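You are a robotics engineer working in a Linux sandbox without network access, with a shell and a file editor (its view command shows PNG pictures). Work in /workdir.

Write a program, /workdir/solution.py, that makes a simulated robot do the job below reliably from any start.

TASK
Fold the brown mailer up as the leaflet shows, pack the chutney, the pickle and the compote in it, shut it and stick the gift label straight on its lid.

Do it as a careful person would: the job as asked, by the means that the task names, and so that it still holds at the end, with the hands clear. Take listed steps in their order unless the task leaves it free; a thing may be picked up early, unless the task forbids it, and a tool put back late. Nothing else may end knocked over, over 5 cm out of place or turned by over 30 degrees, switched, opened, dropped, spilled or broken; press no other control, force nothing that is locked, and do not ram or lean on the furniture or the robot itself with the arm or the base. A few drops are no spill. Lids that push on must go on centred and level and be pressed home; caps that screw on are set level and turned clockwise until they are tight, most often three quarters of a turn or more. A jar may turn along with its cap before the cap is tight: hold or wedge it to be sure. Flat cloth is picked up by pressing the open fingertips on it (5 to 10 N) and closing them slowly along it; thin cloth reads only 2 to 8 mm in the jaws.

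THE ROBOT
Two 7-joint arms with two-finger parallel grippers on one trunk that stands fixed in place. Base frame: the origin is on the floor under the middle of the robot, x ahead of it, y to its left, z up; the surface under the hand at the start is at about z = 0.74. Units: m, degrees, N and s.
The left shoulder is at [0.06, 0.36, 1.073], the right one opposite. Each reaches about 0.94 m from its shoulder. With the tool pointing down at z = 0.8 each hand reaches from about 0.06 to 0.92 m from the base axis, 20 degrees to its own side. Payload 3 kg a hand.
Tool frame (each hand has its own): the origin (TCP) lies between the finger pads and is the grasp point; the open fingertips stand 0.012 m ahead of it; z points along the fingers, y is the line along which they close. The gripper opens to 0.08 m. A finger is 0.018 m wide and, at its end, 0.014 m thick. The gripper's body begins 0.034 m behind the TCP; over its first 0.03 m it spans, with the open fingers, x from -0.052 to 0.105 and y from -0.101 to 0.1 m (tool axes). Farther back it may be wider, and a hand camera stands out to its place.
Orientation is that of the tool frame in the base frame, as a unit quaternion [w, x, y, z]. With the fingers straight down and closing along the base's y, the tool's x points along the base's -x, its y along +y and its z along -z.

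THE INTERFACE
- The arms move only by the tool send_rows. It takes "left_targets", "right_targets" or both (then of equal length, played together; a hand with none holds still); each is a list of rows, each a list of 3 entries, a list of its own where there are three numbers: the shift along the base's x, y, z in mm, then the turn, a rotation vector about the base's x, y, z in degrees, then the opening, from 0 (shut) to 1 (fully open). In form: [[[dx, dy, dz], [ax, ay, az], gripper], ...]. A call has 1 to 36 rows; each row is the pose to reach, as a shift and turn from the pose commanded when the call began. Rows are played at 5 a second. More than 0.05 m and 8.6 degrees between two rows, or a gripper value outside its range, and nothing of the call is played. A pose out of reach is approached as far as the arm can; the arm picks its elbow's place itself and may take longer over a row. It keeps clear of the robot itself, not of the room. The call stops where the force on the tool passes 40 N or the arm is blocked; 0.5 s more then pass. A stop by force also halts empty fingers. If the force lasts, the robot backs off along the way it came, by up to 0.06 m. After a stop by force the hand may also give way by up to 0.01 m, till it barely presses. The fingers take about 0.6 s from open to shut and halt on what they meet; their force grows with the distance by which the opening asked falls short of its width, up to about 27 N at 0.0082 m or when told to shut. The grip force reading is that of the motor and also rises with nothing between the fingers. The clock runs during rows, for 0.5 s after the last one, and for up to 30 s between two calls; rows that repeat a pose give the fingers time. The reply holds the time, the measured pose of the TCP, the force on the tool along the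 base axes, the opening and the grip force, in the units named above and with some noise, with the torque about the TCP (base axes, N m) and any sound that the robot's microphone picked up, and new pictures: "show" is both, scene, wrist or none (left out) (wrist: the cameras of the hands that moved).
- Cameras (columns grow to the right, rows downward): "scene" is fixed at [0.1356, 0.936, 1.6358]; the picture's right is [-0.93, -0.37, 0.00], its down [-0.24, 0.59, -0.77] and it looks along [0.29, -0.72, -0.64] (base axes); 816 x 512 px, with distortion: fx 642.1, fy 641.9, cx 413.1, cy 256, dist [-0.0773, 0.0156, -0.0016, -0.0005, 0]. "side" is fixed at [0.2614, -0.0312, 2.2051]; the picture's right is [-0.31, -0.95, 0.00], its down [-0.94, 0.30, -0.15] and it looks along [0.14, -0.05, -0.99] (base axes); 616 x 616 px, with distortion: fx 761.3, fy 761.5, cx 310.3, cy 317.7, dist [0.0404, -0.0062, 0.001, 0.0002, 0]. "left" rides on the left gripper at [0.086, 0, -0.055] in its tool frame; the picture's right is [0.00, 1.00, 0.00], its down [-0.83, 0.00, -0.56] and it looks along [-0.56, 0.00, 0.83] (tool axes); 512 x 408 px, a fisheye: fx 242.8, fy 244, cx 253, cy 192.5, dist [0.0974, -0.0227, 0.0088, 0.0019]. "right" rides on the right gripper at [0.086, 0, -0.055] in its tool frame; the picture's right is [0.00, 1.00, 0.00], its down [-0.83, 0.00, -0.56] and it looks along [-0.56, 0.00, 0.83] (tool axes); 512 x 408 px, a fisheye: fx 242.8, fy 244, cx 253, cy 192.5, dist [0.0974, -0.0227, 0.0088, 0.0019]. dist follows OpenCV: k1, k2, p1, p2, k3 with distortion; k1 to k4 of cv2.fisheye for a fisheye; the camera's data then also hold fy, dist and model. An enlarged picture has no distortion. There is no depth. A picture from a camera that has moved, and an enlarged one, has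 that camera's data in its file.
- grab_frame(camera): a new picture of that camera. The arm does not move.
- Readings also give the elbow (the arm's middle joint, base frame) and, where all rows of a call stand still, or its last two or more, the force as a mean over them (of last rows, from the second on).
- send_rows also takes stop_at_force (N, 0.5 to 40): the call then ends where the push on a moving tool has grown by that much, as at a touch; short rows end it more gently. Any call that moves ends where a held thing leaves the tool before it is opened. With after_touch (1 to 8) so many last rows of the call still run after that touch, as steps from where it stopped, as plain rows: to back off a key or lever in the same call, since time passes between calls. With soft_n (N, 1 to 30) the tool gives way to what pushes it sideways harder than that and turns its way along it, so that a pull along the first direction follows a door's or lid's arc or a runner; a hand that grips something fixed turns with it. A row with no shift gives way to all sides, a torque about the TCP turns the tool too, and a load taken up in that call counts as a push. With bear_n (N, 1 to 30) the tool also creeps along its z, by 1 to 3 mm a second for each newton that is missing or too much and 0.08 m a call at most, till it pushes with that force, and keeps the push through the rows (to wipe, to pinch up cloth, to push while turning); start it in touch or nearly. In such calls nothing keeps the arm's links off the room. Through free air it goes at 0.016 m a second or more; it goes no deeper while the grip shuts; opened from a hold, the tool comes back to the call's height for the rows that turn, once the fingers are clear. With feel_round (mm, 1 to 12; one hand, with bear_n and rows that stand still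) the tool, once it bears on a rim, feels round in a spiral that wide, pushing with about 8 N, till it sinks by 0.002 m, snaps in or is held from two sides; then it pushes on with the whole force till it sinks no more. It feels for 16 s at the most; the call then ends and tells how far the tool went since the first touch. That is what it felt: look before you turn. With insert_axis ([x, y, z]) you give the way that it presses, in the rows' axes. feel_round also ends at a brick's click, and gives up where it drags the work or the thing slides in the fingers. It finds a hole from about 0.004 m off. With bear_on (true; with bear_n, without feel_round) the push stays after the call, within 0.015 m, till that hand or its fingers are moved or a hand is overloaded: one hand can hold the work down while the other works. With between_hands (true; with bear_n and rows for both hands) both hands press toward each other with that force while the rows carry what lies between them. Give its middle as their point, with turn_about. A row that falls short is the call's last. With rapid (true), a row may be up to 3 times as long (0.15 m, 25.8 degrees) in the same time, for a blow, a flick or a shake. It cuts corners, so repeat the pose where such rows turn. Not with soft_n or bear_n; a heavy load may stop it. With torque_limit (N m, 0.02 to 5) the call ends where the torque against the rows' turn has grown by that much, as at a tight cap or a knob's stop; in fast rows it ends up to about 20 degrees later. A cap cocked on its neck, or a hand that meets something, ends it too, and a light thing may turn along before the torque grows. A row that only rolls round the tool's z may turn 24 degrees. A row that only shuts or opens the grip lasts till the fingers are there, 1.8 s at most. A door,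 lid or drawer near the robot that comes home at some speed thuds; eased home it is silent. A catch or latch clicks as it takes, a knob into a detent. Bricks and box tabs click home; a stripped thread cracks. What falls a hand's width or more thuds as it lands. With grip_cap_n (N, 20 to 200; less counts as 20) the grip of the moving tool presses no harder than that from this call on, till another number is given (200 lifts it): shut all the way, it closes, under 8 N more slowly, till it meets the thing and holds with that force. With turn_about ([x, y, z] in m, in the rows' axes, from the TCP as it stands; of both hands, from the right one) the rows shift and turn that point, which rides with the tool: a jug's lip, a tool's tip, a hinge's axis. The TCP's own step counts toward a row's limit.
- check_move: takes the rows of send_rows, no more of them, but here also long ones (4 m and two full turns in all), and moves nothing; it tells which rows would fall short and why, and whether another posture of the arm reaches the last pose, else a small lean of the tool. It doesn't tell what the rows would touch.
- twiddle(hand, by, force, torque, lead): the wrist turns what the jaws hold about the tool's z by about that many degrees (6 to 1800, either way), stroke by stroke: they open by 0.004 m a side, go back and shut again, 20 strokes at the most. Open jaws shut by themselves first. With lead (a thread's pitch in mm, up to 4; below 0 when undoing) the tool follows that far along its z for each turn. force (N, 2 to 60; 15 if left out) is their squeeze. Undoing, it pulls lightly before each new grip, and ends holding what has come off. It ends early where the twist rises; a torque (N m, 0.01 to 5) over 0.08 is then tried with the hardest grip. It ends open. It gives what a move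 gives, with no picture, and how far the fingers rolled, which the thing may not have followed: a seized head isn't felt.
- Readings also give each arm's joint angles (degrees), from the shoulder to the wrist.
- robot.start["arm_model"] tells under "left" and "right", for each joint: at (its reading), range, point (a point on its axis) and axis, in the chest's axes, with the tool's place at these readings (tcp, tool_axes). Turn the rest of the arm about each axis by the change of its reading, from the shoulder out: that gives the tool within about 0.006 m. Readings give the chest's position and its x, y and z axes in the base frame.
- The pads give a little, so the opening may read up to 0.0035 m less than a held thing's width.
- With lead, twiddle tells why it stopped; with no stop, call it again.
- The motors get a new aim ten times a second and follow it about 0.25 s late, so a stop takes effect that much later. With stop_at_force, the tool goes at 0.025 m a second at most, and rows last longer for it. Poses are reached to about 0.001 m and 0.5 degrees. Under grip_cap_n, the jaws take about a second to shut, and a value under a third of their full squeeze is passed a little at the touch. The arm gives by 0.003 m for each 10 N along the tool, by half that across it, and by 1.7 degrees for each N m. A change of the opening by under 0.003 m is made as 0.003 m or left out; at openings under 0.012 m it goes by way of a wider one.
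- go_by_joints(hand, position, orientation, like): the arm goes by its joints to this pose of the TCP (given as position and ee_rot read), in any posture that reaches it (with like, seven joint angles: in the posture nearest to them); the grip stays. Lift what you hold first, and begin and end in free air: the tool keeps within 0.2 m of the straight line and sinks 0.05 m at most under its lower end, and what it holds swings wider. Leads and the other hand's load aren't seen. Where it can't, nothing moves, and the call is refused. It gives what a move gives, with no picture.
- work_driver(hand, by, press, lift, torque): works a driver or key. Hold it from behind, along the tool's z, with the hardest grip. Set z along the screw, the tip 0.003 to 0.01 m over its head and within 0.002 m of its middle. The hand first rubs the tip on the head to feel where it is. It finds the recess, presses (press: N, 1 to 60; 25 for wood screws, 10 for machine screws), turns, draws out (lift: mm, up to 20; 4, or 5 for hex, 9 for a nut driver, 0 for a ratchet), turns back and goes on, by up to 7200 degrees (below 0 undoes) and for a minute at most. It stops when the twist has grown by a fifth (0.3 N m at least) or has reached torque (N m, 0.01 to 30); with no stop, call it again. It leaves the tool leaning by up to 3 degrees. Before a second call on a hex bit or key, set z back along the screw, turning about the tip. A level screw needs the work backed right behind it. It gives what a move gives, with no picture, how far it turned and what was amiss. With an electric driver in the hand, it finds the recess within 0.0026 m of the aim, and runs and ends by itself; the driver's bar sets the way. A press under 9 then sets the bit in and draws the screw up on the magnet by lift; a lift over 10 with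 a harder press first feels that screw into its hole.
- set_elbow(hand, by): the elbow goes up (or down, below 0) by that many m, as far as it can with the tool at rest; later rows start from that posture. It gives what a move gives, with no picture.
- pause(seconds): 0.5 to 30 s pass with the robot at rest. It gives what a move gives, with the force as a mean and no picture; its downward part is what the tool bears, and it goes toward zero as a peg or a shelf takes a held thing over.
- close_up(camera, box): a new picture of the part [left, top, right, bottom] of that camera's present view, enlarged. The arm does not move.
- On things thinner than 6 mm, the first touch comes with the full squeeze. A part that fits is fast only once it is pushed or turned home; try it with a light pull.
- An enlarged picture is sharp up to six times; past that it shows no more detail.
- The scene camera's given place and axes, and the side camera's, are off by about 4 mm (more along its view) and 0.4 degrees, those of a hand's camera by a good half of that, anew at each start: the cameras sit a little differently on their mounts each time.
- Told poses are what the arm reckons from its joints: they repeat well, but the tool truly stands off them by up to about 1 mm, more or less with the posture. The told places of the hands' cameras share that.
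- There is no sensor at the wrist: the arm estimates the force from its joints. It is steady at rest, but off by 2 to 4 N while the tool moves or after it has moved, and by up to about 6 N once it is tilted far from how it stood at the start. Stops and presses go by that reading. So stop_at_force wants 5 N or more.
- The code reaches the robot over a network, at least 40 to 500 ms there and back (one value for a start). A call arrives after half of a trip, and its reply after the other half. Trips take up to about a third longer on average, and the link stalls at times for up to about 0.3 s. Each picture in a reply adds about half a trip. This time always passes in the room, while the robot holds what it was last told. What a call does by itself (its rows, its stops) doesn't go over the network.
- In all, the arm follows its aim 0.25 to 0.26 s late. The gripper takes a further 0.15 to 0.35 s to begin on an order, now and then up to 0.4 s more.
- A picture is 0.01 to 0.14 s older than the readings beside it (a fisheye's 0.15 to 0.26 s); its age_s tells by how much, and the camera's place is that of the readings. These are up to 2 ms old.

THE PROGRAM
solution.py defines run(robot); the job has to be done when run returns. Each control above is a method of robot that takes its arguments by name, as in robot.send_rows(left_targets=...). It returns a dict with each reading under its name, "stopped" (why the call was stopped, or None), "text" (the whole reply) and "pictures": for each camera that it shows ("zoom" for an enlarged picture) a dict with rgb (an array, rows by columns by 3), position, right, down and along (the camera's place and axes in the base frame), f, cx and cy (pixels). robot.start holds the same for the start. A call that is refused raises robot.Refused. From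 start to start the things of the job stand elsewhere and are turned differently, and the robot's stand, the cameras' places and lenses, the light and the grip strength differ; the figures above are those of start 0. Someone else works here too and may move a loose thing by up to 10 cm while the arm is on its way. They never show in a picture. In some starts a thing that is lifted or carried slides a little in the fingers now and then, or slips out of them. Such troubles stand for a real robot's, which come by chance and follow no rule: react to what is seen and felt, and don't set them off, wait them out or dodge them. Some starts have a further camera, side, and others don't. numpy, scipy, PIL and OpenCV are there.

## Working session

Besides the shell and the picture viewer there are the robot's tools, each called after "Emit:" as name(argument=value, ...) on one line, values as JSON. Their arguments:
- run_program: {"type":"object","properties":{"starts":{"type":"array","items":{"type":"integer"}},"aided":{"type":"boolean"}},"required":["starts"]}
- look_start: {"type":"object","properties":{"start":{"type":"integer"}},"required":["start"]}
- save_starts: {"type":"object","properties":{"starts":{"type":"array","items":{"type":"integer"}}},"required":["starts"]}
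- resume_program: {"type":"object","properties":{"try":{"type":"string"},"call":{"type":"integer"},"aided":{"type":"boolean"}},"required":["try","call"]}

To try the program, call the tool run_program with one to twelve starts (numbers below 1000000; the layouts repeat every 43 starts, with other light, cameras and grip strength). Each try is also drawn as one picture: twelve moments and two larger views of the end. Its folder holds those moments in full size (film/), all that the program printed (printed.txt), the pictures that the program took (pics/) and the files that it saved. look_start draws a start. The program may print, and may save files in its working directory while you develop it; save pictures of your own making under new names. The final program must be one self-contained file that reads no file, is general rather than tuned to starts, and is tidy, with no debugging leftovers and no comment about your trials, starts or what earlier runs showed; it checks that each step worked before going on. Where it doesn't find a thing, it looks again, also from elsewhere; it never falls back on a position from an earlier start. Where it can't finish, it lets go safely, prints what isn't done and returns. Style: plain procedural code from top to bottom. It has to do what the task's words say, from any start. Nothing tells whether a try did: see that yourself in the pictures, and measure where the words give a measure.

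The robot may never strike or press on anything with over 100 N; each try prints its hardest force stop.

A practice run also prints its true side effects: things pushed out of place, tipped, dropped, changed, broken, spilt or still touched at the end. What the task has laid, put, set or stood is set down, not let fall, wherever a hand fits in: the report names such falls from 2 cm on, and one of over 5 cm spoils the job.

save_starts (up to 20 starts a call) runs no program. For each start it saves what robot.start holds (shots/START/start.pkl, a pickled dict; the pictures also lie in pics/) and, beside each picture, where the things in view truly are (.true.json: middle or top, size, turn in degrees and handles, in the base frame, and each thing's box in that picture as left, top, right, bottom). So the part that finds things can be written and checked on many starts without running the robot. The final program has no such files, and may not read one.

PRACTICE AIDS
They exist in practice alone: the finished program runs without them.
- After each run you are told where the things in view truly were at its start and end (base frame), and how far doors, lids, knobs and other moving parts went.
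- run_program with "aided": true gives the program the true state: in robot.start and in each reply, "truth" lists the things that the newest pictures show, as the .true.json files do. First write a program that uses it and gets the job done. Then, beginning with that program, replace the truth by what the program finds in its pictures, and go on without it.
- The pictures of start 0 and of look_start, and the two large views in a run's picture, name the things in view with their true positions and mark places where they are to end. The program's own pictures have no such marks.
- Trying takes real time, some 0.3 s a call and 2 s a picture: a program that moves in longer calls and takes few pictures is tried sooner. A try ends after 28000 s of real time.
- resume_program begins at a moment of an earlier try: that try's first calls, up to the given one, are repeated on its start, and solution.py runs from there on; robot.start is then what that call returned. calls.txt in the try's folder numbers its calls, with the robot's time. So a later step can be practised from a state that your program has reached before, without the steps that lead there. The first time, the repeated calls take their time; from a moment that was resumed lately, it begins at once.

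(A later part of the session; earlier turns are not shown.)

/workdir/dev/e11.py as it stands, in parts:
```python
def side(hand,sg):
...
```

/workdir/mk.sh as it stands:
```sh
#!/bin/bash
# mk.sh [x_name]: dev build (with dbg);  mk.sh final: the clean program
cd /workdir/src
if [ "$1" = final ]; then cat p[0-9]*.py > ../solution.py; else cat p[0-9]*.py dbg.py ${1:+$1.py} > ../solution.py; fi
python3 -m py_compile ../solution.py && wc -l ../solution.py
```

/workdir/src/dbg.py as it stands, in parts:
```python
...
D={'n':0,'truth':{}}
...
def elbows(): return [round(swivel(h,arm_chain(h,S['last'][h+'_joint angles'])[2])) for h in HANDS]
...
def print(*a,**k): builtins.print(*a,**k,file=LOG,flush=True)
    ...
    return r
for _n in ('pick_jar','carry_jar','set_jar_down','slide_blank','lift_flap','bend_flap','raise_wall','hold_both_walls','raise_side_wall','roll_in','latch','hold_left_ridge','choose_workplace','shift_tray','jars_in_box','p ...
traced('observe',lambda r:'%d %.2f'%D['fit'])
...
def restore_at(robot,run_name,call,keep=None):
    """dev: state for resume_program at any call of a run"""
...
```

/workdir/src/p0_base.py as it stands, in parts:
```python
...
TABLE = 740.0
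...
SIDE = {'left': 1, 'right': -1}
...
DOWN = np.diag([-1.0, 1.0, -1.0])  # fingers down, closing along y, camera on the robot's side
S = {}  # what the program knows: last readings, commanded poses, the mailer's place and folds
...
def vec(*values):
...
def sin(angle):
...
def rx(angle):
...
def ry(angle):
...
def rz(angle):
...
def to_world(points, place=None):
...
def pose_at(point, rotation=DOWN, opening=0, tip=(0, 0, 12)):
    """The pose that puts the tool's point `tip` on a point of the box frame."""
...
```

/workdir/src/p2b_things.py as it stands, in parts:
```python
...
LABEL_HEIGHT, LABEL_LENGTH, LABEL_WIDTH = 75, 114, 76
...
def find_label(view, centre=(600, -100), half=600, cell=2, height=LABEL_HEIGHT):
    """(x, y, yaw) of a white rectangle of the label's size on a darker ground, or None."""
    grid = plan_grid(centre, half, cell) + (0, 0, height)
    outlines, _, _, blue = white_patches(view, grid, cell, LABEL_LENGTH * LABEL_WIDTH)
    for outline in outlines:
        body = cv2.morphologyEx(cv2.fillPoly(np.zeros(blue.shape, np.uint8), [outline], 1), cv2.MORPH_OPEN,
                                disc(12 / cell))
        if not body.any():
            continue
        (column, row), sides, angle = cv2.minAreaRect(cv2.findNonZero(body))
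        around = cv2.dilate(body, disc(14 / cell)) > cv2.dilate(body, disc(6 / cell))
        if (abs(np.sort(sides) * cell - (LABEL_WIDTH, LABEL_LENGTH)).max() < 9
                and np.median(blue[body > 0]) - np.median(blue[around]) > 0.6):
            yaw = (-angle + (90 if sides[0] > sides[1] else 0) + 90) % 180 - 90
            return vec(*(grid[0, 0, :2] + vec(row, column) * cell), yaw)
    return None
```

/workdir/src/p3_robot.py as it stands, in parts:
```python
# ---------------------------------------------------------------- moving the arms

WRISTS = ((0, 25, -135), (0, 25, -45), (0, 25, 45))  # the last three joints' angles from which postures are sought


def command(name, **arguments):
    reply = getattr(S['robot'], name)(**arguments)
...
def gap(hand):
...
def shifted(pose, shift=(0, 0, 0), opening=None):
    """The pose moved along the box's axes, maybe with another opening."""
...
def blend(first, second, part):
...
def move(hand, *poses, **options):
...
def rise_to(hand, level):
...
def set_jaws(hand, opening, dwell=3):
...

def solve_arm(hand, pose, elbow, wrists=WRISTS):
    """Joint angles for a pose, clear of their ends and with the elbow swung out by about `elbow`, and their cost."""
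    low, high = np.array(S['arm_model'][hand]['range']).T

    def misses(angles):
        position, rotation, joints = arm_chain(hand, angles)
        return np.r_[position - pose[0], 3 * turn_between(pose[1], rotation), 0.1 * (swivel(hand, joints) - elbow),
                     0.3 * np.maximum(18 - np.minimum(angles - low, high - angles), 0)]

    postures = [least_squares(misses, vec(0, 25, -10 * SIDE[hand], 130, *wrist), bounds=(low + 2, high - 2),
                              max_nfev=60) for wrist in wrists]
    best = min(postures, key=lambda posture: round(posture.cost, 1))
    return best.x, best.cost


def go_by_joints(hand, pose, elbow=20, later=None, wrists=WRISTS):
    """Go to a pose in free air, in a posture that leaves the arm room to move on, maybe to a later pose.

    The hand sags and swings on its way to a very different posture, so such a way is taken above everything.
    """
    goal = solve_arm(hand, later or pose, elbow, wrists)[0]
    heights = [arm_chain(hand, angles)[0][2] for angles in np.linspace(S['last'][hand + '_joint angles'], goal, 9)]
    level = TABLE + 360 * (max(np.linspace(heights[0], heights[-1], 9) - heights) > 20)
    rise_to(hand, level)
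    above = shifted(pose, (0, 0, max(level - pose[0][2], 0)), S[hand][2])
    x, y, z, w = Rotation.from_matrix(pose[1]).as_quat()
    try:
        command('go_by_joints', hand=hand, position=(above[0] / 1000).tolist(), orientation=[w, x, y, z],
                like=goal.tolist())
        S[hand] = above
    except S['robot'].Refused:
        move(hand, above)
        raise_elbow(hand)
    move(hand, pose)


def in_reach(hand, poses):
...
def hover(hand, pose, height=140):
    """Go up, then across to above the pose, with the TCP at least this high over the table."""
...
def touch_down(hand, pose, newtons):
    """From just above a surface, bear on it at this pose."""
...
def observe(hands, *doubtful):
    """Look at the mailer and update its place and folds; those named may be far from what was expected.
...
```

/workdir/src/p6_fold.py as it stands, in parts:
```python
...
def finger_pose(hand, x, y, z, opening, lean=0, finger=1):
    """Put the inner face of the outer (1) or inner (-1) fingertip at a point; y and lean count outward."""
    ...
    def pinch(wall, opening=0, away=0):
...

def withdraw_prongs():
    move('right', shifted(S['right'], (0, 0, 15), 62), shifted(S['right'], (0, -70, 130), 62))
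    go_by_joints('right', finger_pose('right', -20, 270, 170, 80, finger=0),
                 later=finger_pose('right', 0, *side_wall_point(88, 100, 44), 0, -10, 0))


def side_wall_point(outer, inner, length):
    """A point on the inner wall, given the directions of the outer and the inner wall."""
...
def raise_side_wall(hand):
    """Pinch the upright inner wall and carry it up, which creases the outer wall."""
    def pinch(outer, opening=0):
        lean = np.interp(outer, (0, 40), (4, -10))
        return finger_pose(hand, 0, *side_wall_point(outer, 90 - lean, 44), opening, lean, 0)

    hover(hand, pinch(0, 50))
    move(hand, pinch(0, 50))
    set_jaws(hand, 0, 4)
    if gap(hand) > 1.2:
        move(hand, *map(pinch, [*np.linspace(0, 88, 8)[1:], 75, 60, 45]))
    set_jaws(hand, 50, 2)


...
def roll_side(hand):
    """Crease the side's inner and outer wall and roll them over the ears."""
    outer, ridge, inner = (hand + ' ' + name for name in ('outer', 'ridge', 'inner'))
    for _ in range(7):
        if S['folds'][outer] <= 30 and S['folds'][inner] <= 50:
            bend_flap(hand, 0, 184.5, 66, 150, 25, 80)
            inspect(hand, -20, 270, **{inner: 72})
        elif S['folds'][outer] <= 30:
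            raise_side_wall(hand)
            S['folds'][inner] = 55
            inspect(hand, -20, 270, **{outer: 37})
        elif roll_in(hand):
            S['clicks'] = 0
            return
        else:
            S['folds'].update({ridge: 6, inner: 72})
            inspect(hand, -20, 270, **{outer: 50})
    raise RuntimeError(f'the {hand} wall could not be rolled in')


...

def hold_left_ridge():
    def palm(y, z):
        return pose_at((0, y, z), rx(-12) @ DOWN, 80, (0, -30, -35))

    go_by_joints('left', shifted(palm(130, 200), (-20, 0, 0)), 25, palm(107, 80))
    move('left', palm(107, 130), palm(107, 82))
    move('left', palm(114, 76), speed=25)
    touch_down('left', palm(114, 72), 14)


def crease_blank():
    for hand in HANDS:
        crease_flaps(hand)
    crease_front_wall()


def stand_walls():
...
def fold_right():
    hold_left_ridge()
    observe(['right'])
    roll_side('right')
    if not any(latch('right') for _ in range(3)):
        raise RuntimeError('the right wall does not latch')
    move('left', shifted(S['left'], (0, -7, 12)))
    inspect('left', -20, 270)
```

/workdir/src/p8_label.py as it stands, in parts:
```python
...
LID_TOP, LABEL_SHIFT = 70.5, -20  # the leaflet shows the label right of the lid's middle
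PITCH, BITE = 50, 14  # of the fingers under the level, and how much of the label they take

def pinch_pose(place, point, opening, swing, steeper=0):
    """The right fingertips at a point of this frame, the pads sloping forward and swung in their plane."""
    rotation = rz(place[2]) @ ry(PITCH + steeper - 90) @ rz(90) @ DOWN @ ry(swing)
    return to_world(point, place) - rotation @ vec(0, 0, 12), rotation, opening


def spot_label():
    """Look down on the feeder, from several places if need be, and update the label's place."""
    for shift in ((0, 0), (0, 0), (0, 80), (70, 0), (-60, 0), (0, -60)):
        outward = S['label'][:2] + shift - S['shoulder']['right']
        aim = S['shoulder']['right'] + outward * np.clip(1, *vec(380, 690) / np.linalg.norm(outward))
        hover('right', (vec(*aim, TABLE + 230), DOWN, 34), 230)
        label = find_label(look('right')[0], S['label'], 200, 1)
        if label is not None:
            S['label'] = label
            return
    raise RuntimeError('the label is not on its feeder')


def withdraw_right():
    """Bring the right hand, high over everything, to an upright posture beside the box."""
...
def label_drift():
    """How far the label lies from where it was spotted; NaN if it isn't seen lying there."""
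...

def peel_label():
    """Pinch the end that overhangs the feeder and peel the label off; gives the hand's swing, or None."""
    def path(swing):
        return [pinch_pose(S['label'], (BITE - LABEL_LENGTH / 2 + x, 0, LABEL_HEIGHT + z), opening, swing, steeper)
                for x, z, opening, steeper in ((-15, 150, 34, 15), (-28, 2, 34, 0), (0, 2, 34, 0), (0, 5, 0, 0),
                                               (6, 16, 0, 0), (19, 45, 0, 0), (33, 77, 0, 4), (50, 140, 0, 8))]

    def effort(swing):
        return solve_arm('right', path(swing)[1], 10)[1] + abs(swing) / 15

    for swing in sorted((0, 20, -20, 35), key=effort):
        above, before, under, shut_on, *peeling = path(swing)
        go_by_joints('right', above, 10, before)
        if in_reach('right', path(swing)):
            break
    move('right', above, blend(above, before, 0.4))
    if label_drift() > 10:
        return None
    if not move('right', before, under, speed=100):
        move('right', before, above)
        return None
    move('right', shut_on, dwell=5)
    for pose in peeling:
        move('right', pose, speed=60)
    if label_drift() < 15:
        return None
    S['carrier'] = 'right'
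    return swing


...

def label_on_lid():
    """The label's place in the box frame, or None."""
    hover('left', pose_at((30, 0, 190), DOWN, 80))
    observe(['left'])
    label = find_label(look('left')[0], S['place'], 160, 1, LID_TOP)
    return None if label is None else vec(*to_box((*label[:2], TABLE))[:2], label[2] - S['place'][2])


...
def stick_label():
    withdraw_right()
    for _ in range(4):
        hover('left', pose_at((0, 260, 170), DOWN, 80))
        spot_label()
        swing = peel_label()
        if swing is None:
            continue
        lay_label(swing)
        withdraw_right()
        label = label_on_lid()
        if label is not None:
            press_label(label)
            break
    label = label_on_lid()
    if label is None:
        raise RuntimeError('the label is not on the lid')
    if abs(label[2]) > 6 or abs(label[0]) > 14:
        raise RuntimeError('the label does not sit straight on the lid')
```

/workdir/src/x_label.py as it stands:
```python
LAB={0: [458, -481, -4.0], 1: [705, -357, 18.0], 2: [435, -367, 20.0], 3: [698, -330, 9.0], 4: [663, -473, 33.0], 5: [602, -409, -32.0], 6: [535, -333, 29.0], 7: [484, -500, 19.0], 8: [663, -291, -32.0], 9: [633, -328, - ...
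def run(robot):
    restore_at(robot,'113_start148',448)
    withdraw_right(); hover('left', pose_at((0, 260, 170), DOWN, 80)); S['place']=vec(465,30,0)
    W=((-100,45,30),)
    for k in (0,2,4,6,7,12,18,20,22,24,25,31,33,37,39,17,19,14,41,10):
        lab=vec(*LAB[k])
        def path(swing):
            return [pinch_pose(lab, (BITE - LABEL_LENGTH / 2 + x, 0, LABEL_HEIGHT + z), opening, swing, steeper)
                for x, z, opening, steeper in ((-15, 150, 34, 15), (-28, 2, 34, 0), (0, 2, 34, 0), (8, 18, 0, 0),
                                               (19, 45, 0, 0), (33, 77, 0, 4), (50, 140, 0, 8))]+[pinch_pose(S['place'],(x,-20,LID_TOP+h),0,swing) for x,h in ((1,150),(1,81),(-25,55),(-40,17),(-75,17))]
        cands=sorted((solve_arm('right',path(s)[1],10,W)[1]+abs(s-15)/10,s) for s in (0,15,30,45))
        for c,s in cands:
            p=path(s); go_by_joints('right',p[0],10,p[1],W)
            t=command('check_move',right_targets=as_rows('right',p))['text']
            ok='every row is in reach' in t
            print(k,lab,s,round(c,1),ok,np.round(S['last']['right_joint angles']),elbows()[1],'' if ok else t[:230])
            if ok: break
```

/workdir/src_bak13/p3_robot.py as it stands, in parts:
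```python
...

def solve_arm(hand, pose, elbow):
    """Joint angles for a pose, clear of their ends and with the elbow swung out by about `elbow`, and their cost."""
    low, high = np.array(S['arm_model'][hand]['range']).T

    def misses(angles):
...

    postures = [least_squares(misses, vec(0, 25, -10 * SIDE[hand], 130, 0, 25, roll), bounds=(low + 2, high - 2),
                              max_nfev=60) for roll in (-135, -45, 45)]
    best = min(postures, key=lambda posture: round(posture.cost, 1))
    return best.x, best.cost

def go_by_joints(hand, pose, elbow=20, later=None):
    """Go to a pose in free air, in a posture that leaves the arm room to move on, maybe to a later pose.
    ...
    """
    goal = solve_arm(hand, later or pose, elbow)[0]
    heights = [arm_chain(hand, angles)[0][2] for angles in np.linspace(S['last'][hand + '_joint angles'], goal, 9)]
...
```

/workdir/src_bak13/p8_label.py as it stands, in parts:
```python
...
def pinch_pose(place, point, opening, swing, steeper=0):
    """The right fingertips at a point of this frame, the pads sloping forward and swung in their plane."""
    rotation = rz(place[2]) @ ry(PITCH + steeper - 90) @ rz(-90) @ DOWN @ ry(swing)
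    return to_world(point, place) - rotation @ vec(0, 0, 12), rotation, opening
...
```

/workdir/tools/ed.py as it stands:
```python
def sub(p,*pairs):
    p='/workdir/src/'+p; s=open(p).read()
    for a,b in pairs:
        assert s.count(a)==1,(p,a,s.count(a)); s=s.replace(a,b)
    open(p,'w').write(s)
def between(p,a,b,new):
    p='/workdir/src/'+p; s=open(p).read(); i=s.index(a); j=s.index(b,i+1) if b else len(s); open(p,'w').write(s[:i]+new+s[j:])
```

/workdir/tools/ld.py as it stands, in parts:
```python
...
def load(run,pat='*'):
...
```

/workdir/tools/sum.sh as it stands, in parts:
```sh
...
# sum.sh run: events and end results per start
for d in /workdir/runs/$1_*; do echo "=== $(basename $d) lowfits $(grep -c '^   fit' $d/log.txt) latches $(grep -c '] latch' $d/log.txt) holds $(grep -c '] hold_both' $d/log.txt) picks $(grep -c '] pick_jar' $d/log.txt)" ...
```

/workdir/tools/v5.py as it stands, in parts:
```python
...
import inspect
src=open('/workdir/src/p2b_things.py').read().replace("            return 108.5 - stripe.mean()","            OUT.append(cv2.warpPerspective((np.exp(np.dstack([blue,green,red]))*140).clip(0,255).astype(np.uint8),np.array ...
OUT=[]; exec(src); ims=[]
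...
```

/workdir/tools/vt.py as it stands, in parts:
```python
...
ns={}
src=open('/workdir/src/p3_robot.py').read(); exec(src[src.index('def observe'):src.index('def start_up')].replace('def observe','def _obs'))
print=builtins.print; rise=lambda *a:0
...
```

```bash
cd /workdir && cp src_bak13/p8_label.py /tmp/p8_old.py && git status >/dev/null 2>&1; cat > /tmp/e.py <<'E'
exec(open('/workdir/tools/ed.py').read())
sub('p3_robot.py',
("def solve_arm(hand, pose, elbow, wrists=WRISTS):\n","def solve_arm(hand, pose, elbow):\n"),
("""    postures = [least_squares(misses, vec(0, 25, -10 * SIDE[hand], 130, *wrist), bounds=(low + 2, high - 2),
                              max_nfev=60) for wrist in wrists]
""","""    postures = [least_squares(misses, vec(0, 25, -10 * SIDE[hand], 130, 0, 25, roll), bounds=(low + 2, high - 2),
                              max_nfev=60) for roll in (-135, -45, 45)]
"""),
("def go_by_joints(hand, pose, elbow=20, later=None, wrists=WRISTS):","def go_by_joints(hand, pose, elbow=20, later=None):"),
("goal = solve_arm(hand, later or pose, elbow, wrists)[0]","goal = solve_arm(hand, later or pose, elbow)[0]"),
("moving the arms\n\nWRISTS = ((0, 25, -135), (0, 25, -45), (0, 25, 45))  # the last three joints' angles from which postures are sought\n\n\n","moving the arms\n\n"))
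sub('p8_label.py',("@ rz(90) @ DOWN @ ry(swing)","@ rz(-90) @ DOWN @ ry(swing)"))
s=open('/workdir/src/x_label.py').read()
s=s.replace("hover('left', pose_at((0, 260, 170), DOWN, 80))","hover('left', pose_at((0, 260, 170), rx(-20)@DOWN, 80))")
s=s.replace("(0,2,4,6,7,12,18,20,22,24,25,31,33,37,39,17,19,14,41,10)","(0,2,4,6,7,12,18,20,22,24,25,31,33,37,39,17,19,26,1,3,21,10,38,16,9,40)")
s=s.replace("10,W)[1]+abs(s-15)/10,s) for s in (0,15,30,45))","10)[1]+abs(s)/15,s) for s in (0,20,-20,35))").replace("10,p[1],W)","10,p[1])")
s=s.replace("        lab=vec(*LAB[k])\n","        lab=vec(*LAB[k]); withdraw_right()\n")
open('/workdir/src/x_label.py','w').write(s)
E
python3 /tmp/e.py; ./mk.sh x_label
```

```text
1736 ../solution.py
```

Emit:
resume_program(try="113_start148", call=448)

```text
start 148: the program ran to its end; ended at 1153 s after 193 calls; force stops 0; side effects: none; picture: runs/117_start148/film.png
truly, at the start (base frame, m): brown mailer middle [0.48, 0.062, 0.741], turned -88.0 degrees; chutney middle [0.431, 0.378, 0.762], turned -180.0 degrees; brown mailer inside top [0.484, 0.063, 0.743], turned -88.0 degrees; pickle middle [0.79, 0.25, 0.762], turned -25.0 degrees; compote middle [0.635, 0.305, 0.762], turned 60.0 degrees; gift label middle [0.763, -0.293, 0.815], turned -78.0 degrees; brown mailer right wall top middle [0.487, -0.118, 0.741], turned to 0.0 degrees (shut 90.0, open 0.0); brown mailer right outer wall middle [0.485, -0.08, 0.741], turned to 0.0 degrees (shut 90.0, open 0.0); brown mailer right inner wall middle [0.488, -0.156, 0.741], turned to 0.0 degrees (shut 90.0, open 0.0); brown mailer right back ear middle [0.585, -0.069, 0.741], turned to 0.0 degrees (shut 90.0, open 0.0); brown mailer right front ear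 middle [0.385, -0.076, 0.741], turned to -0.0 degrees (shut 90.0, open 0.0); brown mailer right lid wing middle [0.686, -0.053, 0.741], turned to 0.0 degrees (shut 90.0, open 0.0); brown mailer back wall middle [0.581, 0.066, 0.741], turned to -0.0 degrees (shut 90.0, open 0.0); brown mailer left inner wall middle [0.472, 0.28, 0.741], turned to 0.0 degrees (shut 90.0, open 0.0); brown mailer left wall top middle [0.473, 0.243, 0.741], turned to 0.0 degrees (shut 90.0, open 0.0); brown mailer front wall middle [0.379, 0.059, 0.741], turned to 0.0 degrees (shut 90.0, open 0.0)
truly, at the end (base frame, m): brown mailer middle [0.473, 0.022, 0.741], turned -86.0 degrees; gift label middle [0.763, -0.293, 0.815], turned -78.0 degrees; brown mailer left wall top middle [0.466, 0.127, 0.811], turned to 86.5 degrees (shut 90.0, open 0.0); brown mailer left outer wall middle [0.466, 0.13, 0.776], turned to 89.6 degrees (shut 90.0, open 0.0); brown mailer left inner wall middle [0.466, 0.123, 0.777], turned to 92.9 degrees (shut 90.0, open 0.0); brown mailer left lid wing middle [0.467, 0.117, 0.782], turned to 93.4 degrees (shut 90.0, open 0.0); brown mailer left front ear middle [0.429, 0.124, 0.775], turned to 89.6 degrees (shut 90.0, open 0.0); brown mailer lid middle [0.473, 0.022, 0.808], turned to 90.9 degrees (shut 90.0, open 0.0); brown mailer back wall middle [0.539, 0.026, 0.776], turned to 91.1 degrees (shut 90.0, open 0.0); brown mailer tuck flap middle [0.409, 0.018, 0.775], turned to 88.7 degrees (shut 90.0, open 0.0); brown mailer front wall middle [0.406, 0.018, 0.776], turned to 89.3 degrees (shut 90.0, open 0.0); brown mailer right wall top middle [0.48, -0.083, 0.811], turned to 87.2 degrees (shut 90.0, open 0.0); brown mailer right outer wall middle [0.48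, -0.086, 0.776], turned to 89.6 degrees (shut 90.0, open 0.0); brown mailer right inner wall middle [0.48, -0.079, 0.777], turned to 92.2 degrees (shut 90.0, open 0.0); label feeder middle [0.788, -0.287, 0.777], turned -78.0 degrees
truly, parts that move: brown mailer right wall top turns from 90 (shut) to 0 (open) degrees: 0 at the start, 0 to 87.2 on the way, 87.2 at the end; brown mailer right outer wall turns from 90 (shut) to 0 (open) degrees: 0 at the start, 0 to 89.6 on the way, 89.6 at the end; brown mailer right inner wall turns from 90 (shut) to 0 (open) degrees: 0 at the start, 0 to 92.2 on the way, 92.2 at the end; brown mailer right back ear turns from 90 (shut) to 0 (open) degrees: 0 at the start, 0 to 0 on the way, 0 at the end; brown mailer right front ear turns from 90 (shut) to 0 (open) degrees: -0 at the start, -0 to -0 on the way, -0 at the end; brown mailer right lid wing turns from 90 (shut) to 0 (open) degrees: 0 at the start, 0 to 0 on the way, 0 at the end; brown mailer back wall turns from 90 (shut) to 0 (open) degrees: -0 at the start, -0 to 91.1 on the way, 91.1 at the end; brown mailer left inner wall turns from 90 (shut) to 0 (open) degrees: 0 at the start, 0 to 92.9 on the way, 92.9 at the end
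```

```bash
cd /workdir && grep -v '^ *mv' runs/117_start148/log.txt | sed 's/  */ /g; s/\. / /g; s/\[ /[/g; s/\.\]/]/g; s/(1 is at the shoulder)//g; s/right hand would fall short://; s/; another posture.*//; s/right hand out of reach, approached as far as the arm can://; s/ and [0-9.]* degrees//; s/the arm would meet//' | cut -c1-170
```

```text
0 [458 -481 -4] 35 3.1 True [-91 -34 52 158 70 79 2] -27 
2 [435 -367 20] 35 4.3 True [-75 -35 48 159 62 84 -5] -27 
4 [663 -473 33] 0 0.0 True [8 7 -26 130 42 34 7] -3 
6 [535 -333 29] 0 0.0 True [-50 -29 51 158 67 36 8] -23 
7 [484 -500 19] 0 0.0 True [-88 -44 60 158 76 59 -10] -40 
12 [583 -459 14] 0 0.0 True [-96 -53 78 146 86 62 4] -54 
18 [603 -486 18] 0 0.0 True [-99 -28 80 142 71 44 2] -28 
20 [500 -280 8] 20 1.6 True [-63 -69 67 163 94 81 24] -65 
22 [519 -395 39] 0 0.0 True [-61 -26 47 155 62 45 -10] -20 
24 [578 -420 26] 0 0.0 True [-93 -49 76 147 83 63 -5] -50 
25 [558 -470 19] 0 0.0 True [-94 -46 74 149 81 59 -4] -46 
31 [422 -424 -8] 20 8.2 False [47 -44 -59 154 148 -30 -72] 40  row 2 (row 2:  the robot's body; short by 0.053 m
 SHORT 529  row 2 (row 2: joint 5, 6 at its end ; short by 0.018 m)
31 [422 -424 -8] 35 11.6 False [-54 -41 25 172 68 66 14] -18  row 2 (row 2: joint 4 at its end ; short by 0.103 m
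 SHORT 535  row 2 (row 2:  the robot's body; short by 0.006 m)
31 [422 -424 -8] -20 14.3 False [-116 91 134 169 -78 104 -208] 80  row 1, 2, 3, 4, 5, 6, 7, 8 (row 1:  the robot's body; short by 0.081 m
 SHORT 539  row 4 (row 4: joint 2, 4 at its end ; short by 0.026 m)
31 [422 -424 -8] 0 49.2 False [-67 -99 57 174 78 86 38] -90  row 1, 2, 3, 4, 5, 6, 7, 12 (row 1: joint 2, 4 at its end ; short by 0.048 m
33 [487 -341 27] 0 0.2 True [-72 -79 69 165 92 83 2] -76 
37 [436 -425 30] 20 2.2 True [-42 -25 12 160 42 60 -2] -5 
39 [600 -307 39] 0 0.0 True [-50 -10 52 146 51 29 10] -8 
17 [649 -197 34] 0 0.0 True [-81 -33 92 134 74 41 17] -34 
19 [763 -293 12] -20 1.3 False [-97 -78 92 117 83 52 48] -78  row 10, 11, 12 (row 10:  the robot's body; short by 0.037 m
19 [763 -293 12] 20 1.3 True [28 19 -29 116 57 40 34] -9 
26 [711 -304 12] -20 1.3 False [86 40 -77 131 48 21 60] -39  row 10, 11, 12 (row 10:  the robot's body; short by 0.037 m
26 [711 -304 12] 20 1.3 True [-112 -28 106 124 74 53 23] -27 
1 [705 -357 18] 0 0.0 True [-102 -54 91 128 86 58 17] -55 
3 [698 -330 9] -20 1.3 False [87 39 -79 134 46 19 63] -38  row 10, 11, 12 (row 10:  the robot's body; short by 0.037 m
3 [698 -330 9] 20 1.3 True [-110 -25 104 128 73 50 23] -25 
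21 [690 -319 0] 0 0.1 True [27 23 -29 102 -162 -33 -101] -11 
 SHORT 608  row 1 (row 1: joint 5, 6 at its end ; short by 0.02 m)
10 [600 -333 10] -20 1.3 True [-96 46 103 148 -91 59 -209] 46 
 SHORT 614  row 1 (row 1: joint 7 at its end ; short by 0.027 m)
 SHORT 615  row 1 (row 1: joint 7 at its end ; short by 0.024 m)
38 [594 -354 7] -20 1.3 True [-95 60 103 149 -96 73 -209] 61 
 SHORT 621  row 1 (row 1: joint 7 at its end ; short by 0.01 m)
 SHORT 622  row 1 (row 1: joint 7 at its end ; short by 0.025 m)
16 [658 -447 15] 0 0.0 True [-105 -36 90 134 76 46 11] -36 
9 [633 -328 -11] 0 0.0 True [-88 58 98 141 -89 60 -197] 60 
40 [516 -438 -21] 0 0.5 True [-116 82 106 161 -95 78 -200] 80 
```

```bash
cd /workdir && cat > /tmp/a.py <<'E'
import sys,glob,json,cv2,numpy as np
ims=[]
for k in (0,2,37,19,22,31):
    f=glob.glob(f'/workdir/shots/{k}/pics/*scene.png')[0]; c=json.load(open(f[:-4]+'.json'))
    c=c.get('camera',c); im=cv2.imread(f)
    R=np.array([c['right'],c['down'],c['along']]); p=np.array(c['position'])
    # plan view at table height
    xs=np.arange(1.3,-0.1,-0.004); ys=np.arange(0.0,-1.4,-0.004)
    X,Y=np.meshgrid(xs,ys,indexing='ij'); P=np.stack([X,Y,0*X+.74],-1)
    q=(P-p)@R.T; u=(c['cx']+c.get('f',c.get('fx'))*q[...,0]/q[...,2]).astype(np.float32); v=(c['cy']+c.get('f',c.get('fx'))*q[...,1]/q[...,2]).astype(np.float32)
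    pl=cv2.remap(im,u,v,1)
    for y in (-.6,-.8,-1.0): cv2.line(pl,(int(-y/.004),0),(int(-y/.004),349),(0,0,255),1)
    ims.append(pl)
cv2.imwrite('/workdir/view/a.png',np.vstack([np.hstack(ims[:3]),np.hstack(ims[3:])]))
E
python3 /tmp/a.py; ls shots/*/pics/*side.png | wc -l
```

```text
46
```

View /workdir/view/a.png

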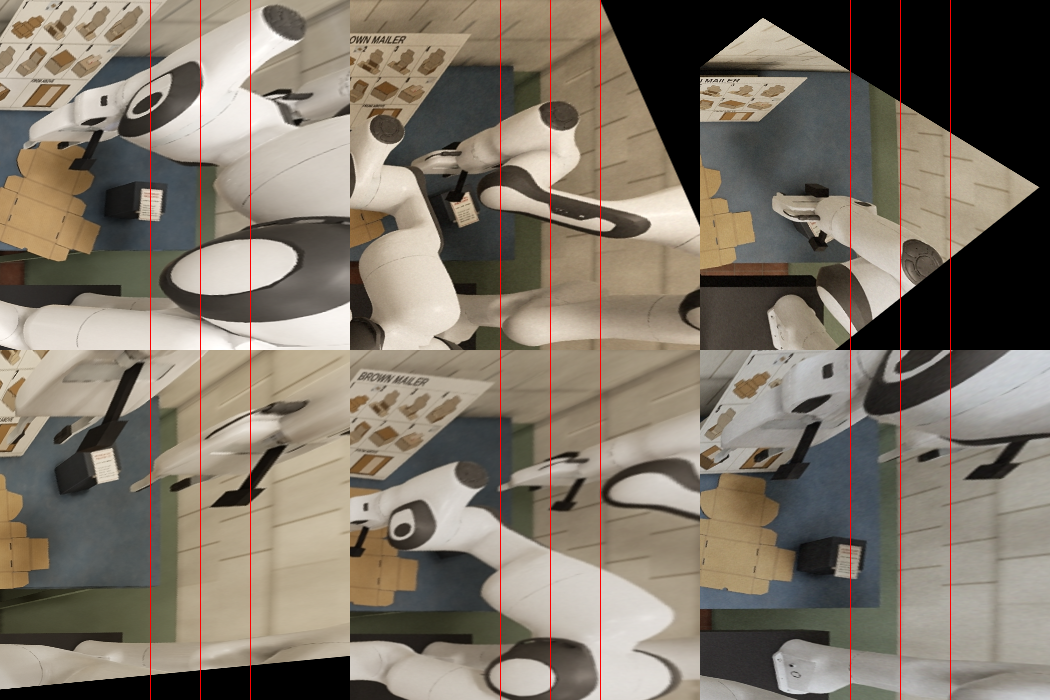

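```bash
cd /workdir && cat > /tmp/a.py <<'E'
import sys,glob,json,cv2,numpy as np
ims=[]
for k in (0,2,37,19,22,31):
    f=glob.glob(f'/workdir/shots/{k}/pics/*side.png')[0]; c=json.load(open(f[:-4]+'.json'))
    c=c.get('camera',c); im=cv2.imread(f)
    R=np.array([c['right'],c['down'],c['along']]); p=np.array(c['position']); print(k,p)
    xs=np.arange(1.3,-0.3,-0.005); ys=np.arange(0.0,-1.6,-0.005)
    X,Y=np.meshgrid(xs,ys,indexing='ij'); P=np.stack([X,Y,0*X],-1)
    q=(P-p)@R.T; u=(c['cx']+c.get('f',c.get('fx'))*q[...,0]/q[...,2]).astype(np.float32); v=(c['cy']+c.get('f',c.get('fx'))*q[...,1]/q[...,2]).astype(np.float32)
    pl=cv2.remap(im,u,v,1)
    for y in (-.6,-.8,-1.0): cv2.line(pl,(int(-y/.005),0),(int(-y/.005),349),(0,0,255),1)
    ims.append(pl)
cv2.imwrite('/workdir/view/a.png',np.vstack([np.hstack(ims[:3]),np.hstack(ims[3:])]))
E
python3 /tmp/a.py
```

```text
0 [ 0.2614 -0.0312  2.2051]
2 [ 0.5078 -0.1446  2.2105]
37 [0.3312 0.0208 1.8433]
19 [ 0.3591 -0.0607  1.8462]
22 [ 0.2922 -0.1663  1.9072]
31 [0.2622 0.1404 1.822 ]
```

View /workdir/view/a.png

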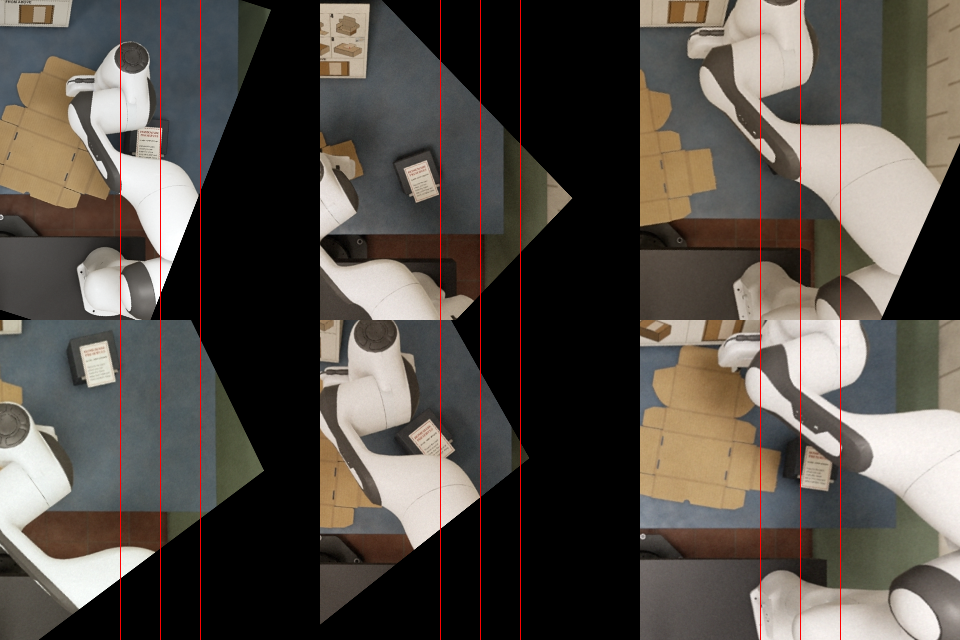

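```bash
cd /workdir && cat > /tmp/e.py <<'E'
exec(open('/workdir/tools/ed.py').read())
between('p8_label.py','PITCH, BITE','def spot_label','''PITCH = 50  # of the fingers under the level


def pinch_pose(place, point, opening, swing, steeper=0):
    """The right fingertips at a point of this frame, the pads sloping forward.

    The hand is swung in the pads' plane, to the right (above 0) or the left, with its camera on the high side.
    """
    rotation = rz(place[2]) @ ry(PITCH + steeper - 90) @ rz(np.copysign(90, -swing - 1)) @ DOWN @ ry(abs(swing))
    return to_world(point, place) - rotation @ vec(0, 0, 12), rotation, opening


def peeling_path(swing):
    """Down before the label's overhanging end, under it, and up along the arc on which it lifts."""
    return [pinch_pose(S['label'], (x - LABEL_LENGTH / 2, 0, LABEL_HEIGHT + z), opening, swing, steeper)
            for x, z, opening, steeper in ((0, 150, 34, 15), (-2, 2, 34, 0), (14, 2, 34, 0), (22, 18, 22, 0),
                                           (22, 18, 0, 0), (33, 45, 0, 0), (47, 77, 0, 4), (64, 140, 0, 8))]


def laying_path(swing):
    """Down till the label's hanging end touches the lid, then back along the arc that rolls the rest down."""
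    lowest = 17 + 9 * abs(sin(swing)) * sin(PITCH)
    return [pinch_pose(S['place'], (LABEL_LENGTH / 2 - 2 - np.sqrt(97 ** 2 - min(height, 81) ** 2), LABEL_SHIFT,
                                    LID_TOP + height), 0, swing) for height in (150, 100, 81, 70, 55, 40, 28, lowest)]


''')
between('p8_label.py','def peel_label','def label_on_lid','''def choose_swing():
    """Bring the right hand over the label in a posture from which it can both peel it and lay it."""
    def effort(swing):
        return solve_arm('right', peeling_path(swing)[1], 10)[1] + abs(swing) / 15

    for swing in sorted((0, 20, -15, 35), key=effort):
        path = peeling_path(swing)
        go_by_joints('right', path[0], 10, path[1])
        if in_reach('right', path + laying_path(swing)):
            return swing
    raise RuntimeError('the label is out of reach')


def peel_label(swing):
    """Pinch the end that overhangs the feeder and peel the label off. True once it has left the feeder."""
    above, before, under, lifted, shut_on, *peeling = peeling_path(swing)
    move('right', above, blend(above, before, 0.4))
    if label_drift() > 6:
        return False
    if not (move('right', before, speed=100) and move('right', under, lifted, speed=40)):
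        move('right', before, above)
        return False
    move('right', shut_on, dwell=5)
    for pose in peeling:
        move('right', pose, speed=60)
    return not label_drift() < 15


def lay_label(swing):
    """Roll the label down on the lid and let go of its near end."""
    S['carrier'] = 'right'
    move('right', laying_path(swing)[0])
    observe(['left'])
    _, above, *rolling = laying_path(swing)
    if not (move('right', above, dwell=4) and move('right', *rolling, speed=40)):
        raise RuntimeError('the label could not be laid')
    set_jaws('right', 14, 4)
    S['carrier'] = None
    move('right', shifted(S['right'], (-35, 0, 0)), speed=30)
    move('right', shifted(S['right'], (-10, -20, 90)))


''')
sub('p8_label.py',("""        hover('left', pose_at((0, 260, 170), DOWN, 80))
        spot_label()
        swing = peel_label()
        if swing is None:
            continue
""","""        hover('left', pose_at((0, 260, 170), rx(-20) @ DOWN, 80))
        spot_label()
        swing = choose_swing()
        if not peel_label(swing):
            continue
"""))
sub('p2b_things.py',("        if not body.any():\n","        if not body.any() or body.sum() > body[1:-1, 1:-1].sum():\n"))
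sub('p6_fold.py',
("""    hover(hand, pinch(0, 50))
    move(hand, pinch(0, 50))
    set_jaws(hand, 0, 4)
    if gap(hand) > 1.2:
""","""    astride = finger_pose(hand, 0, *side_wall_point(0, S['folds'][hand + ' inner'], 44), 60, 4, 0)
    hover(hand, astride)
    if move(hand, astride) and move(hand, pinch(0, 40)) and set_jaws(hand, 0, 4) and gap(hand) > 1.2:
"""),
("""    for _ in range(7):
        if S['folds'][outer] <= 30 and""","""    for _ in range(7):
        if hand == 'right':
            hold_left_ridge()
        if S['folds'][outer] <= 30 and"""),
("""def hold_left_ridge():
    def palm(y, z):
        return pose_at((0, y, z), rx(-12) @ DOWN, 80, (0, -30, -35))

    go_by_joints('left', shifted(palm(130, 200), (-20, 0, 0)), 25, palm(107, 80))
    move('left', palm(107, 130), palm(107, 82))
    move('left', palm(114, 76), speed=25)
    touch_down('left', palm(114, 72), 14)
""","""def hold_left_ridge():
    \"\"\"Keep the mailer down with the left palm on its finished wall; the palm is set anew if it has moved.\"\"\"
    def palm(y, z):
        return pose_at((0, y, z), rx(-12) @ DOWN, 80, (0, -30, -35))

    for _ in range(3):
        if np.linalg.norm(S['left'][0] - palm(114, 68)[0]) < 9:
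            return
        rise_to('left', TABLE + 110)
        observe(['right'])
        go_by_joints('left', shifted(palm(130, 200), (-20, 0, 0)), 25, palm(107, 80))
        move('left', palm(107, 130), palm(107, 82))
        move('left', palm(114, 76), speed=25)
        touch_down('left', palm(114, 72), 14)
        observe(['right'])
"""),
("""    hold_left_ridge()
    observe(['right'])
    roll_side('right')
""","""    roll_side('right')
"""),
("""    withdraw_prongs()
    observe(['right'])


def fold_right""","""    withdraw_prongs()


def fold_right"""))
sub('dbg.py',("'peel_label',","'choose_swing','peel_label',"))
E
python3 /tmp/e.py; cat > /tmp/e2.py <<'E'
s=open('/workdir/src/x_label.py').read()
s=s[:s.index('def run')]+'''def run(robot):
    restore_at(robot,'113_start148',448)
    withdraw_right(); hover('left', pose_at((0, 260, 170), rx(-20)@DOWN, 80)); keep=S['place'],S['label']; S['place']=vec(465,30,0)
    for k in (31,0,2,37,20,33,10,38,9,40,21,26,41,14,32,11):
        S['label']=vec(*LAB[k]); withdraw_right(); n=D['n']
        try: s=choose_swing(); print('LAY',k,S['label'],s,D['n']-n,np.round(S['last']['right_joint angles']),elbows()[1])
        except RuntimeError: print('LAY',k,'NONE')
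    S['place'],S['label']=keep
    stick_label()
'''
open('/workdir/src/x_label.py','w').write(s)
E
python3 /tmp/e2.py; ./mk.sh x_label
```

```text
1739 ../solution.py
```

Emit:
resume_program(try="113_start148", call=448, aided=true)

```text
start 148: the program ran to its end; ended at 1085 s after 181 calls; force stops 0; side effects: none; picture: runs/118_start148/film.png
truly, at the start (base frame, m): brown mailer middle [0.48, 0.062, 0.741], turned -88.0 degrees; chutney middle [0.431, 0.378, 0.762], turned -180.0 degrees; brown mailer inside top [0.484, 0.063, 0.743], turned -88.0 degrees; pickle middle [0.79, 0.25, 0.762], turned -25.0 degrees; compote middle [0.635, 0.305, 0.762], turned 60.0 degrees; gift label middle [0.763, -0.293, 0.815], turned -78.0 degrees; brown mailer right wall top middle [0.487, -0.118, 0.741], turned to 0.0 degrees (shut 90.0, open 0.0); brown mailer right outer wall middle [0.485, -0.08, 0.741], turned to 0.0 degrees (shut 90.0, open 0.0); brown mailer right inner wall middle [0.488, -0.156, 0.741], turned to 0.0 degrees (shut 90.0, open 0.0); brown mailer right back ear middle [0.585, -0.069, 0.741], turned to 0.0 degrees (shut 90.0, open 0.0); brown mailer right front ear middle [0.385, -0.076, 0.741], turned to -0.0 degrees (shut 90.0, open 0.0); brown mailer right lid wing middle [0.686, -0.053, 0.741], turned to 0.0 degrees (shut 90.0, open 0.0); brown mailer back wall middle [0.581, 0.066, 0.741], turned to -0.0 degrees (shut 90.0, open 0.0); brown mailer left inner wall middle [0.472, 0.28, 0.741], turned to 0.0 degrees (shut 90.0, open 0.0); brown mailer left wall top middle [0.473, 0.243, 0.741], turned to 0.0 degrees (shut 90.0, open 0.0); brown mailer front wall middle [0.379, 0.059, 0.741], turned to 0.0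 degrees (shut 90.0, open 0.0)
truly, at the end (base frame, m): brown mailer middle [0.471, 0.022, 0.741], turned -86.0 degrees; gift label middle [0.475, 0.004, 0.81], turned -87.0 degrees; brown mailer lid middle [0.472, 0.022, 0.808], turned to 91.5 degrees (shut 90.0, open 0.0); brown mailer back wall middle [0.537, 0.026, 0.776], turned to 90.6 degrees (shut 90.0, open 0.0); brown mailer right wall top middle [0.478, -0.083, 0.811], turned to 87.2 degrees (shut 90.0, open 0.0); brown mailer left wall top middle [0.464, 0.127, 0.811], turned to 86.5 degrees (shut 90.0, open 0.0); brown mailer right lid wing middle [0.478, -0.069, 0.783], turned to 101.9 degrees (shut 90.0, open 0.0); brown mailer left lid wing middle [0.466, 0.118, 0.782], turned to 93.4 degrees (shut 90.0, open 0.0); brown mailer tuck flap middle [0.408, 0.018, 0.775], turned to 88.1 degrees (shut 90.0, open 0.0); brown mailer front wall middle [0.405, 0.018, 0.776], turned to 89.4 degrees (shut 90.0, open 0.0); brown mailer right inner wall middle [0.478, -0.079, 0.777], turned to 92.2 degrees (shut 90.0, open 0.0); brown mailer left inner wall middle [0.465, 0.123, 0.777], turned to 92.9 degrees (shut 90.0, open 0.0); brown mailer right outer wall middle [0.478, -0.086, 0.776], turned to 89.6 degrees (shut 90.0, open 0.0); brown mailer left outer wall middle [0.464, 0.131, 0.776], turned to 89.6 degrees (shut 90.0, open 0.0); brown mailer right front ear middle [0.441, -0.085, 0.775], turned to 89.6 degrees (shut 90.0, open 0.0); brown mailer left front ear middle [0.428, 0.125, 0.775], turned to 89.6 degrees (shut 90.0, open 0.0)
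truly, parts that move: brown mailer right wall top turns from 90 (shut) to 0 (open) degrees: 0 at the start, 0 to 87.2 on the way, 87.2 at the end; brown mailer right outer wall turns from 90 (shut) to 0 (open) degrees: 0 at the start, 0 to 89.6 on the way, 89.6 at the end; brown mailer right inner wall turns from 90 (shut) to 0 (open) degrees: 0 at the start, 0 to 92.2 on the way, 92.2 at the end; brown mailer right back ear turns from 90 (shut) to 0 (open) degrees: 0 at the start, 0 to 0 on the way, 0 at the end; brown mailer right front ear turns from 90 (shut) to 0 (open) degrees: -0 at the start, -0 to 89.6 on the way, 89.6 at the end; brown mailer right lid wing turns from 90 (shut) to 0 (open) degrees: 0 at the start, 0 to 101.9 on the way, 101.9 at the end; brown mailer back wall turns from 90 (shut) to 0 (open) degrees: -0 at the start, -0 to 91.1 on the way, 90.6 at the end; brown mailer left inner wall turns from 90 (shut) to 0 (open) degrees: 0 at the start, 0 to 92.9 on the way, 92.9 at the end
```

```bash
cd /workdir && grep -v '^ *mv\|choose_swing' runs/118_start148/log.txt | sed 's/  */ /g; s/\. / /g; s/\[ /[/g; s/\.\]/]/g; s/(1 is at the shoulder)//g; s/right hand would fall short://; s/; another posture.*//; s/right hand out of reach, approached as far as the arm can://; s/ and [0-9.]* degrees//; s/the arm would meet//; s/ [lr][rwi]=[-0-9/]*//g' | cut -c1-190
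```

```text
 SHORT 460  row 2 (row 2: joint 5, 6 at its end ; short by 0.018 m)
LAY 31 [422 -424 -8] 35 7 [-54 -41 25 172 68 66 14] -18
LAY 0 [458 -481 -4] 20 4 [-93 -59 61 163 82 84 6] -54
LAY 2 [435 -367 20] 35 4 [-37 -25 11 161 50 68 5] -5
LAY 37 [436 -425 30] 20 4 [-42 -25 12 159 42 60 -3] -5
LAY 20 [500 -280 8] 20 3 [-96 33 106 140 156 -26 -77] 33
 SHORT 491  row 3 (row 3: joint 5, 6 at its end ; short by 0.03 m)
 SHORT 492  row 1 (row 1: joint 5, 6 at its end ; short by 0.022 m)
LAY 33 [487 -341 27] 0 3 [-108 30 114 143 143 -30 -84] 29
 SHORT 498  row 2 (row 2: joint 5, 6 at its end ; short by 0.018 m)
 SHORT 499  row 1 (row 1: joint 5, 6 at its end ; short by 0.026 m)
LAY 10 [600 -333 10] -15 3 [-92 72 102 148 -99 76 -34] 72
LAY 38 [594 -354 7] -15 3 [-94 76 102 150 -101 80 -34] 76
LAY 9 [633 -328 -11] 0 3 [-88 58 97 141 -89 60 -197] 59
LAY 40 [516 -438 -21] 0 4 [-116 80 107 161 -95 77 -200] 79
LAY 21 [690 -319 0] 0 3 [26 23 -28 102 -162 -33 -101] -11
 SHORT 534  row 1 (row 1: joint 5, 6 at its end ; short by 0.02 m)
LAY 26 [711 -304 12] -15 3 [-69 30 77 128 -76 39 -39] 30
LAY 41 [829 -473 -35] 0 3 [-47 39 51 98 -62 47 -203] 30
LAY 14 [509 -304 -34] 0 3 [-84 72 109 155 -89 89 -163] 72
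LAY 32 [604 -302 -10] 0 3 [-86 67 101 145 -93 70 -194] 68
LAY 11 [608 -358 -21] 0 3 [-92 58 100 144 -89 64 -188] 59
[576 1014s] spot_label | [0.8 0.4 -0.2] | F [-2 -2 2] [-1 1 2] sw [-7, -7] gift[269 -333 75] yaw8 z[74 76]
[582 1020s] label_drift 3.2865351622281036 | [0.8 0.4 -0.2] | F [-2 -2 2] [1 -1 -0] sw [-7, -9] gift[269 -333 75] yaw8 z[74 76]
[590 1031s] label_drift nan | [0.8 0.4 -0.2] | F [-1 -1 2] [1 0 -0] sw [-7, -11] gift[297 -329 172]t65 yaw8 z[121 223]
[590 1031s] peel_label True | [0.8 0.4 -0.2] | F [-1 -1 2] [1 0 -0] sw [-7, -11] gift[297 -329 172]t65 yaw8 z[121 223]
[593 1036s] observe ['left'] 429 1.00 | [0.9 1 -0.3] | F [-1 -1 1] [0 1 0] sw [-7, -11]
[598 1048s] lay_label | [3.1 0.8 -0.4] | F [-2 -0 2] [0 -0 -1] sw [-7, -31] gift[3 -18 70]t4 yaw-1 z[68 73]
[605 1061s] observe ['left'] 310 0.99 | [2.3 0.5 -0.4] | F [-1 -2 3] [-2 -1 0] sw [14, 18]
[607 1062s] label_on_lid [3.5 -18 -0.4] | [2.3 0.5 -0.4] | F [-1 -2 3] [-2 -1 0] sw [14, 18] gift[3 -18 70]t4 yaw-1 z[68 73]
[624 1082s] press_label | [2.1 0.7 -0.3] | F [-1 -1 1] [-1 0 2] sw [9, 18] gift[3 -18 70]t2 yaw-1 z[68 72]
[627 1084s] observe ['left'] 302 1.00 | [2.5 0.4 -0.3] | F [-0 -1 1] [-1 0 0] sw [14, 18]
[629 1085s] label_on_lid [3.8 -17.8 -0.4] | [2.5 0.4 -0.3] | F [-1 -1 1] [-1 0 0] sw [14, 18] gift[3 -18 70]t2 yaw-1 z[68 72]
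```

```bash
cd /workdir && cat > /tmp/e.py <<'E'
exec(open('/workdir/tools/ed.py').read())
sub('p8_label.py',("def choose_swing():","def choose_swing(tried):"),
("10)[1] + abs(swing) / 15","10)[1] + abs(swing) / 15 + 5 * tried.count(swing)"),
("label_drift() > 6","label_drift() > 8"),
("""    withdraw_right()
    for _ in range(4):
""","""    withdraw_right()
    tried = []
    for _ in range(4):
"""),
("""        swing = choose_swing()
        if not peel_label(swing):
            continue
        lay_label(swing)
""","""        tried.append(choose_swing(tried))
        if not peel_label(tried[-1]):
            continue
        lay_label(tried[-1])
"""))
E
python3 /tmp/e.py; ./mk.sh
```

```text
1730 ../solution.py
```

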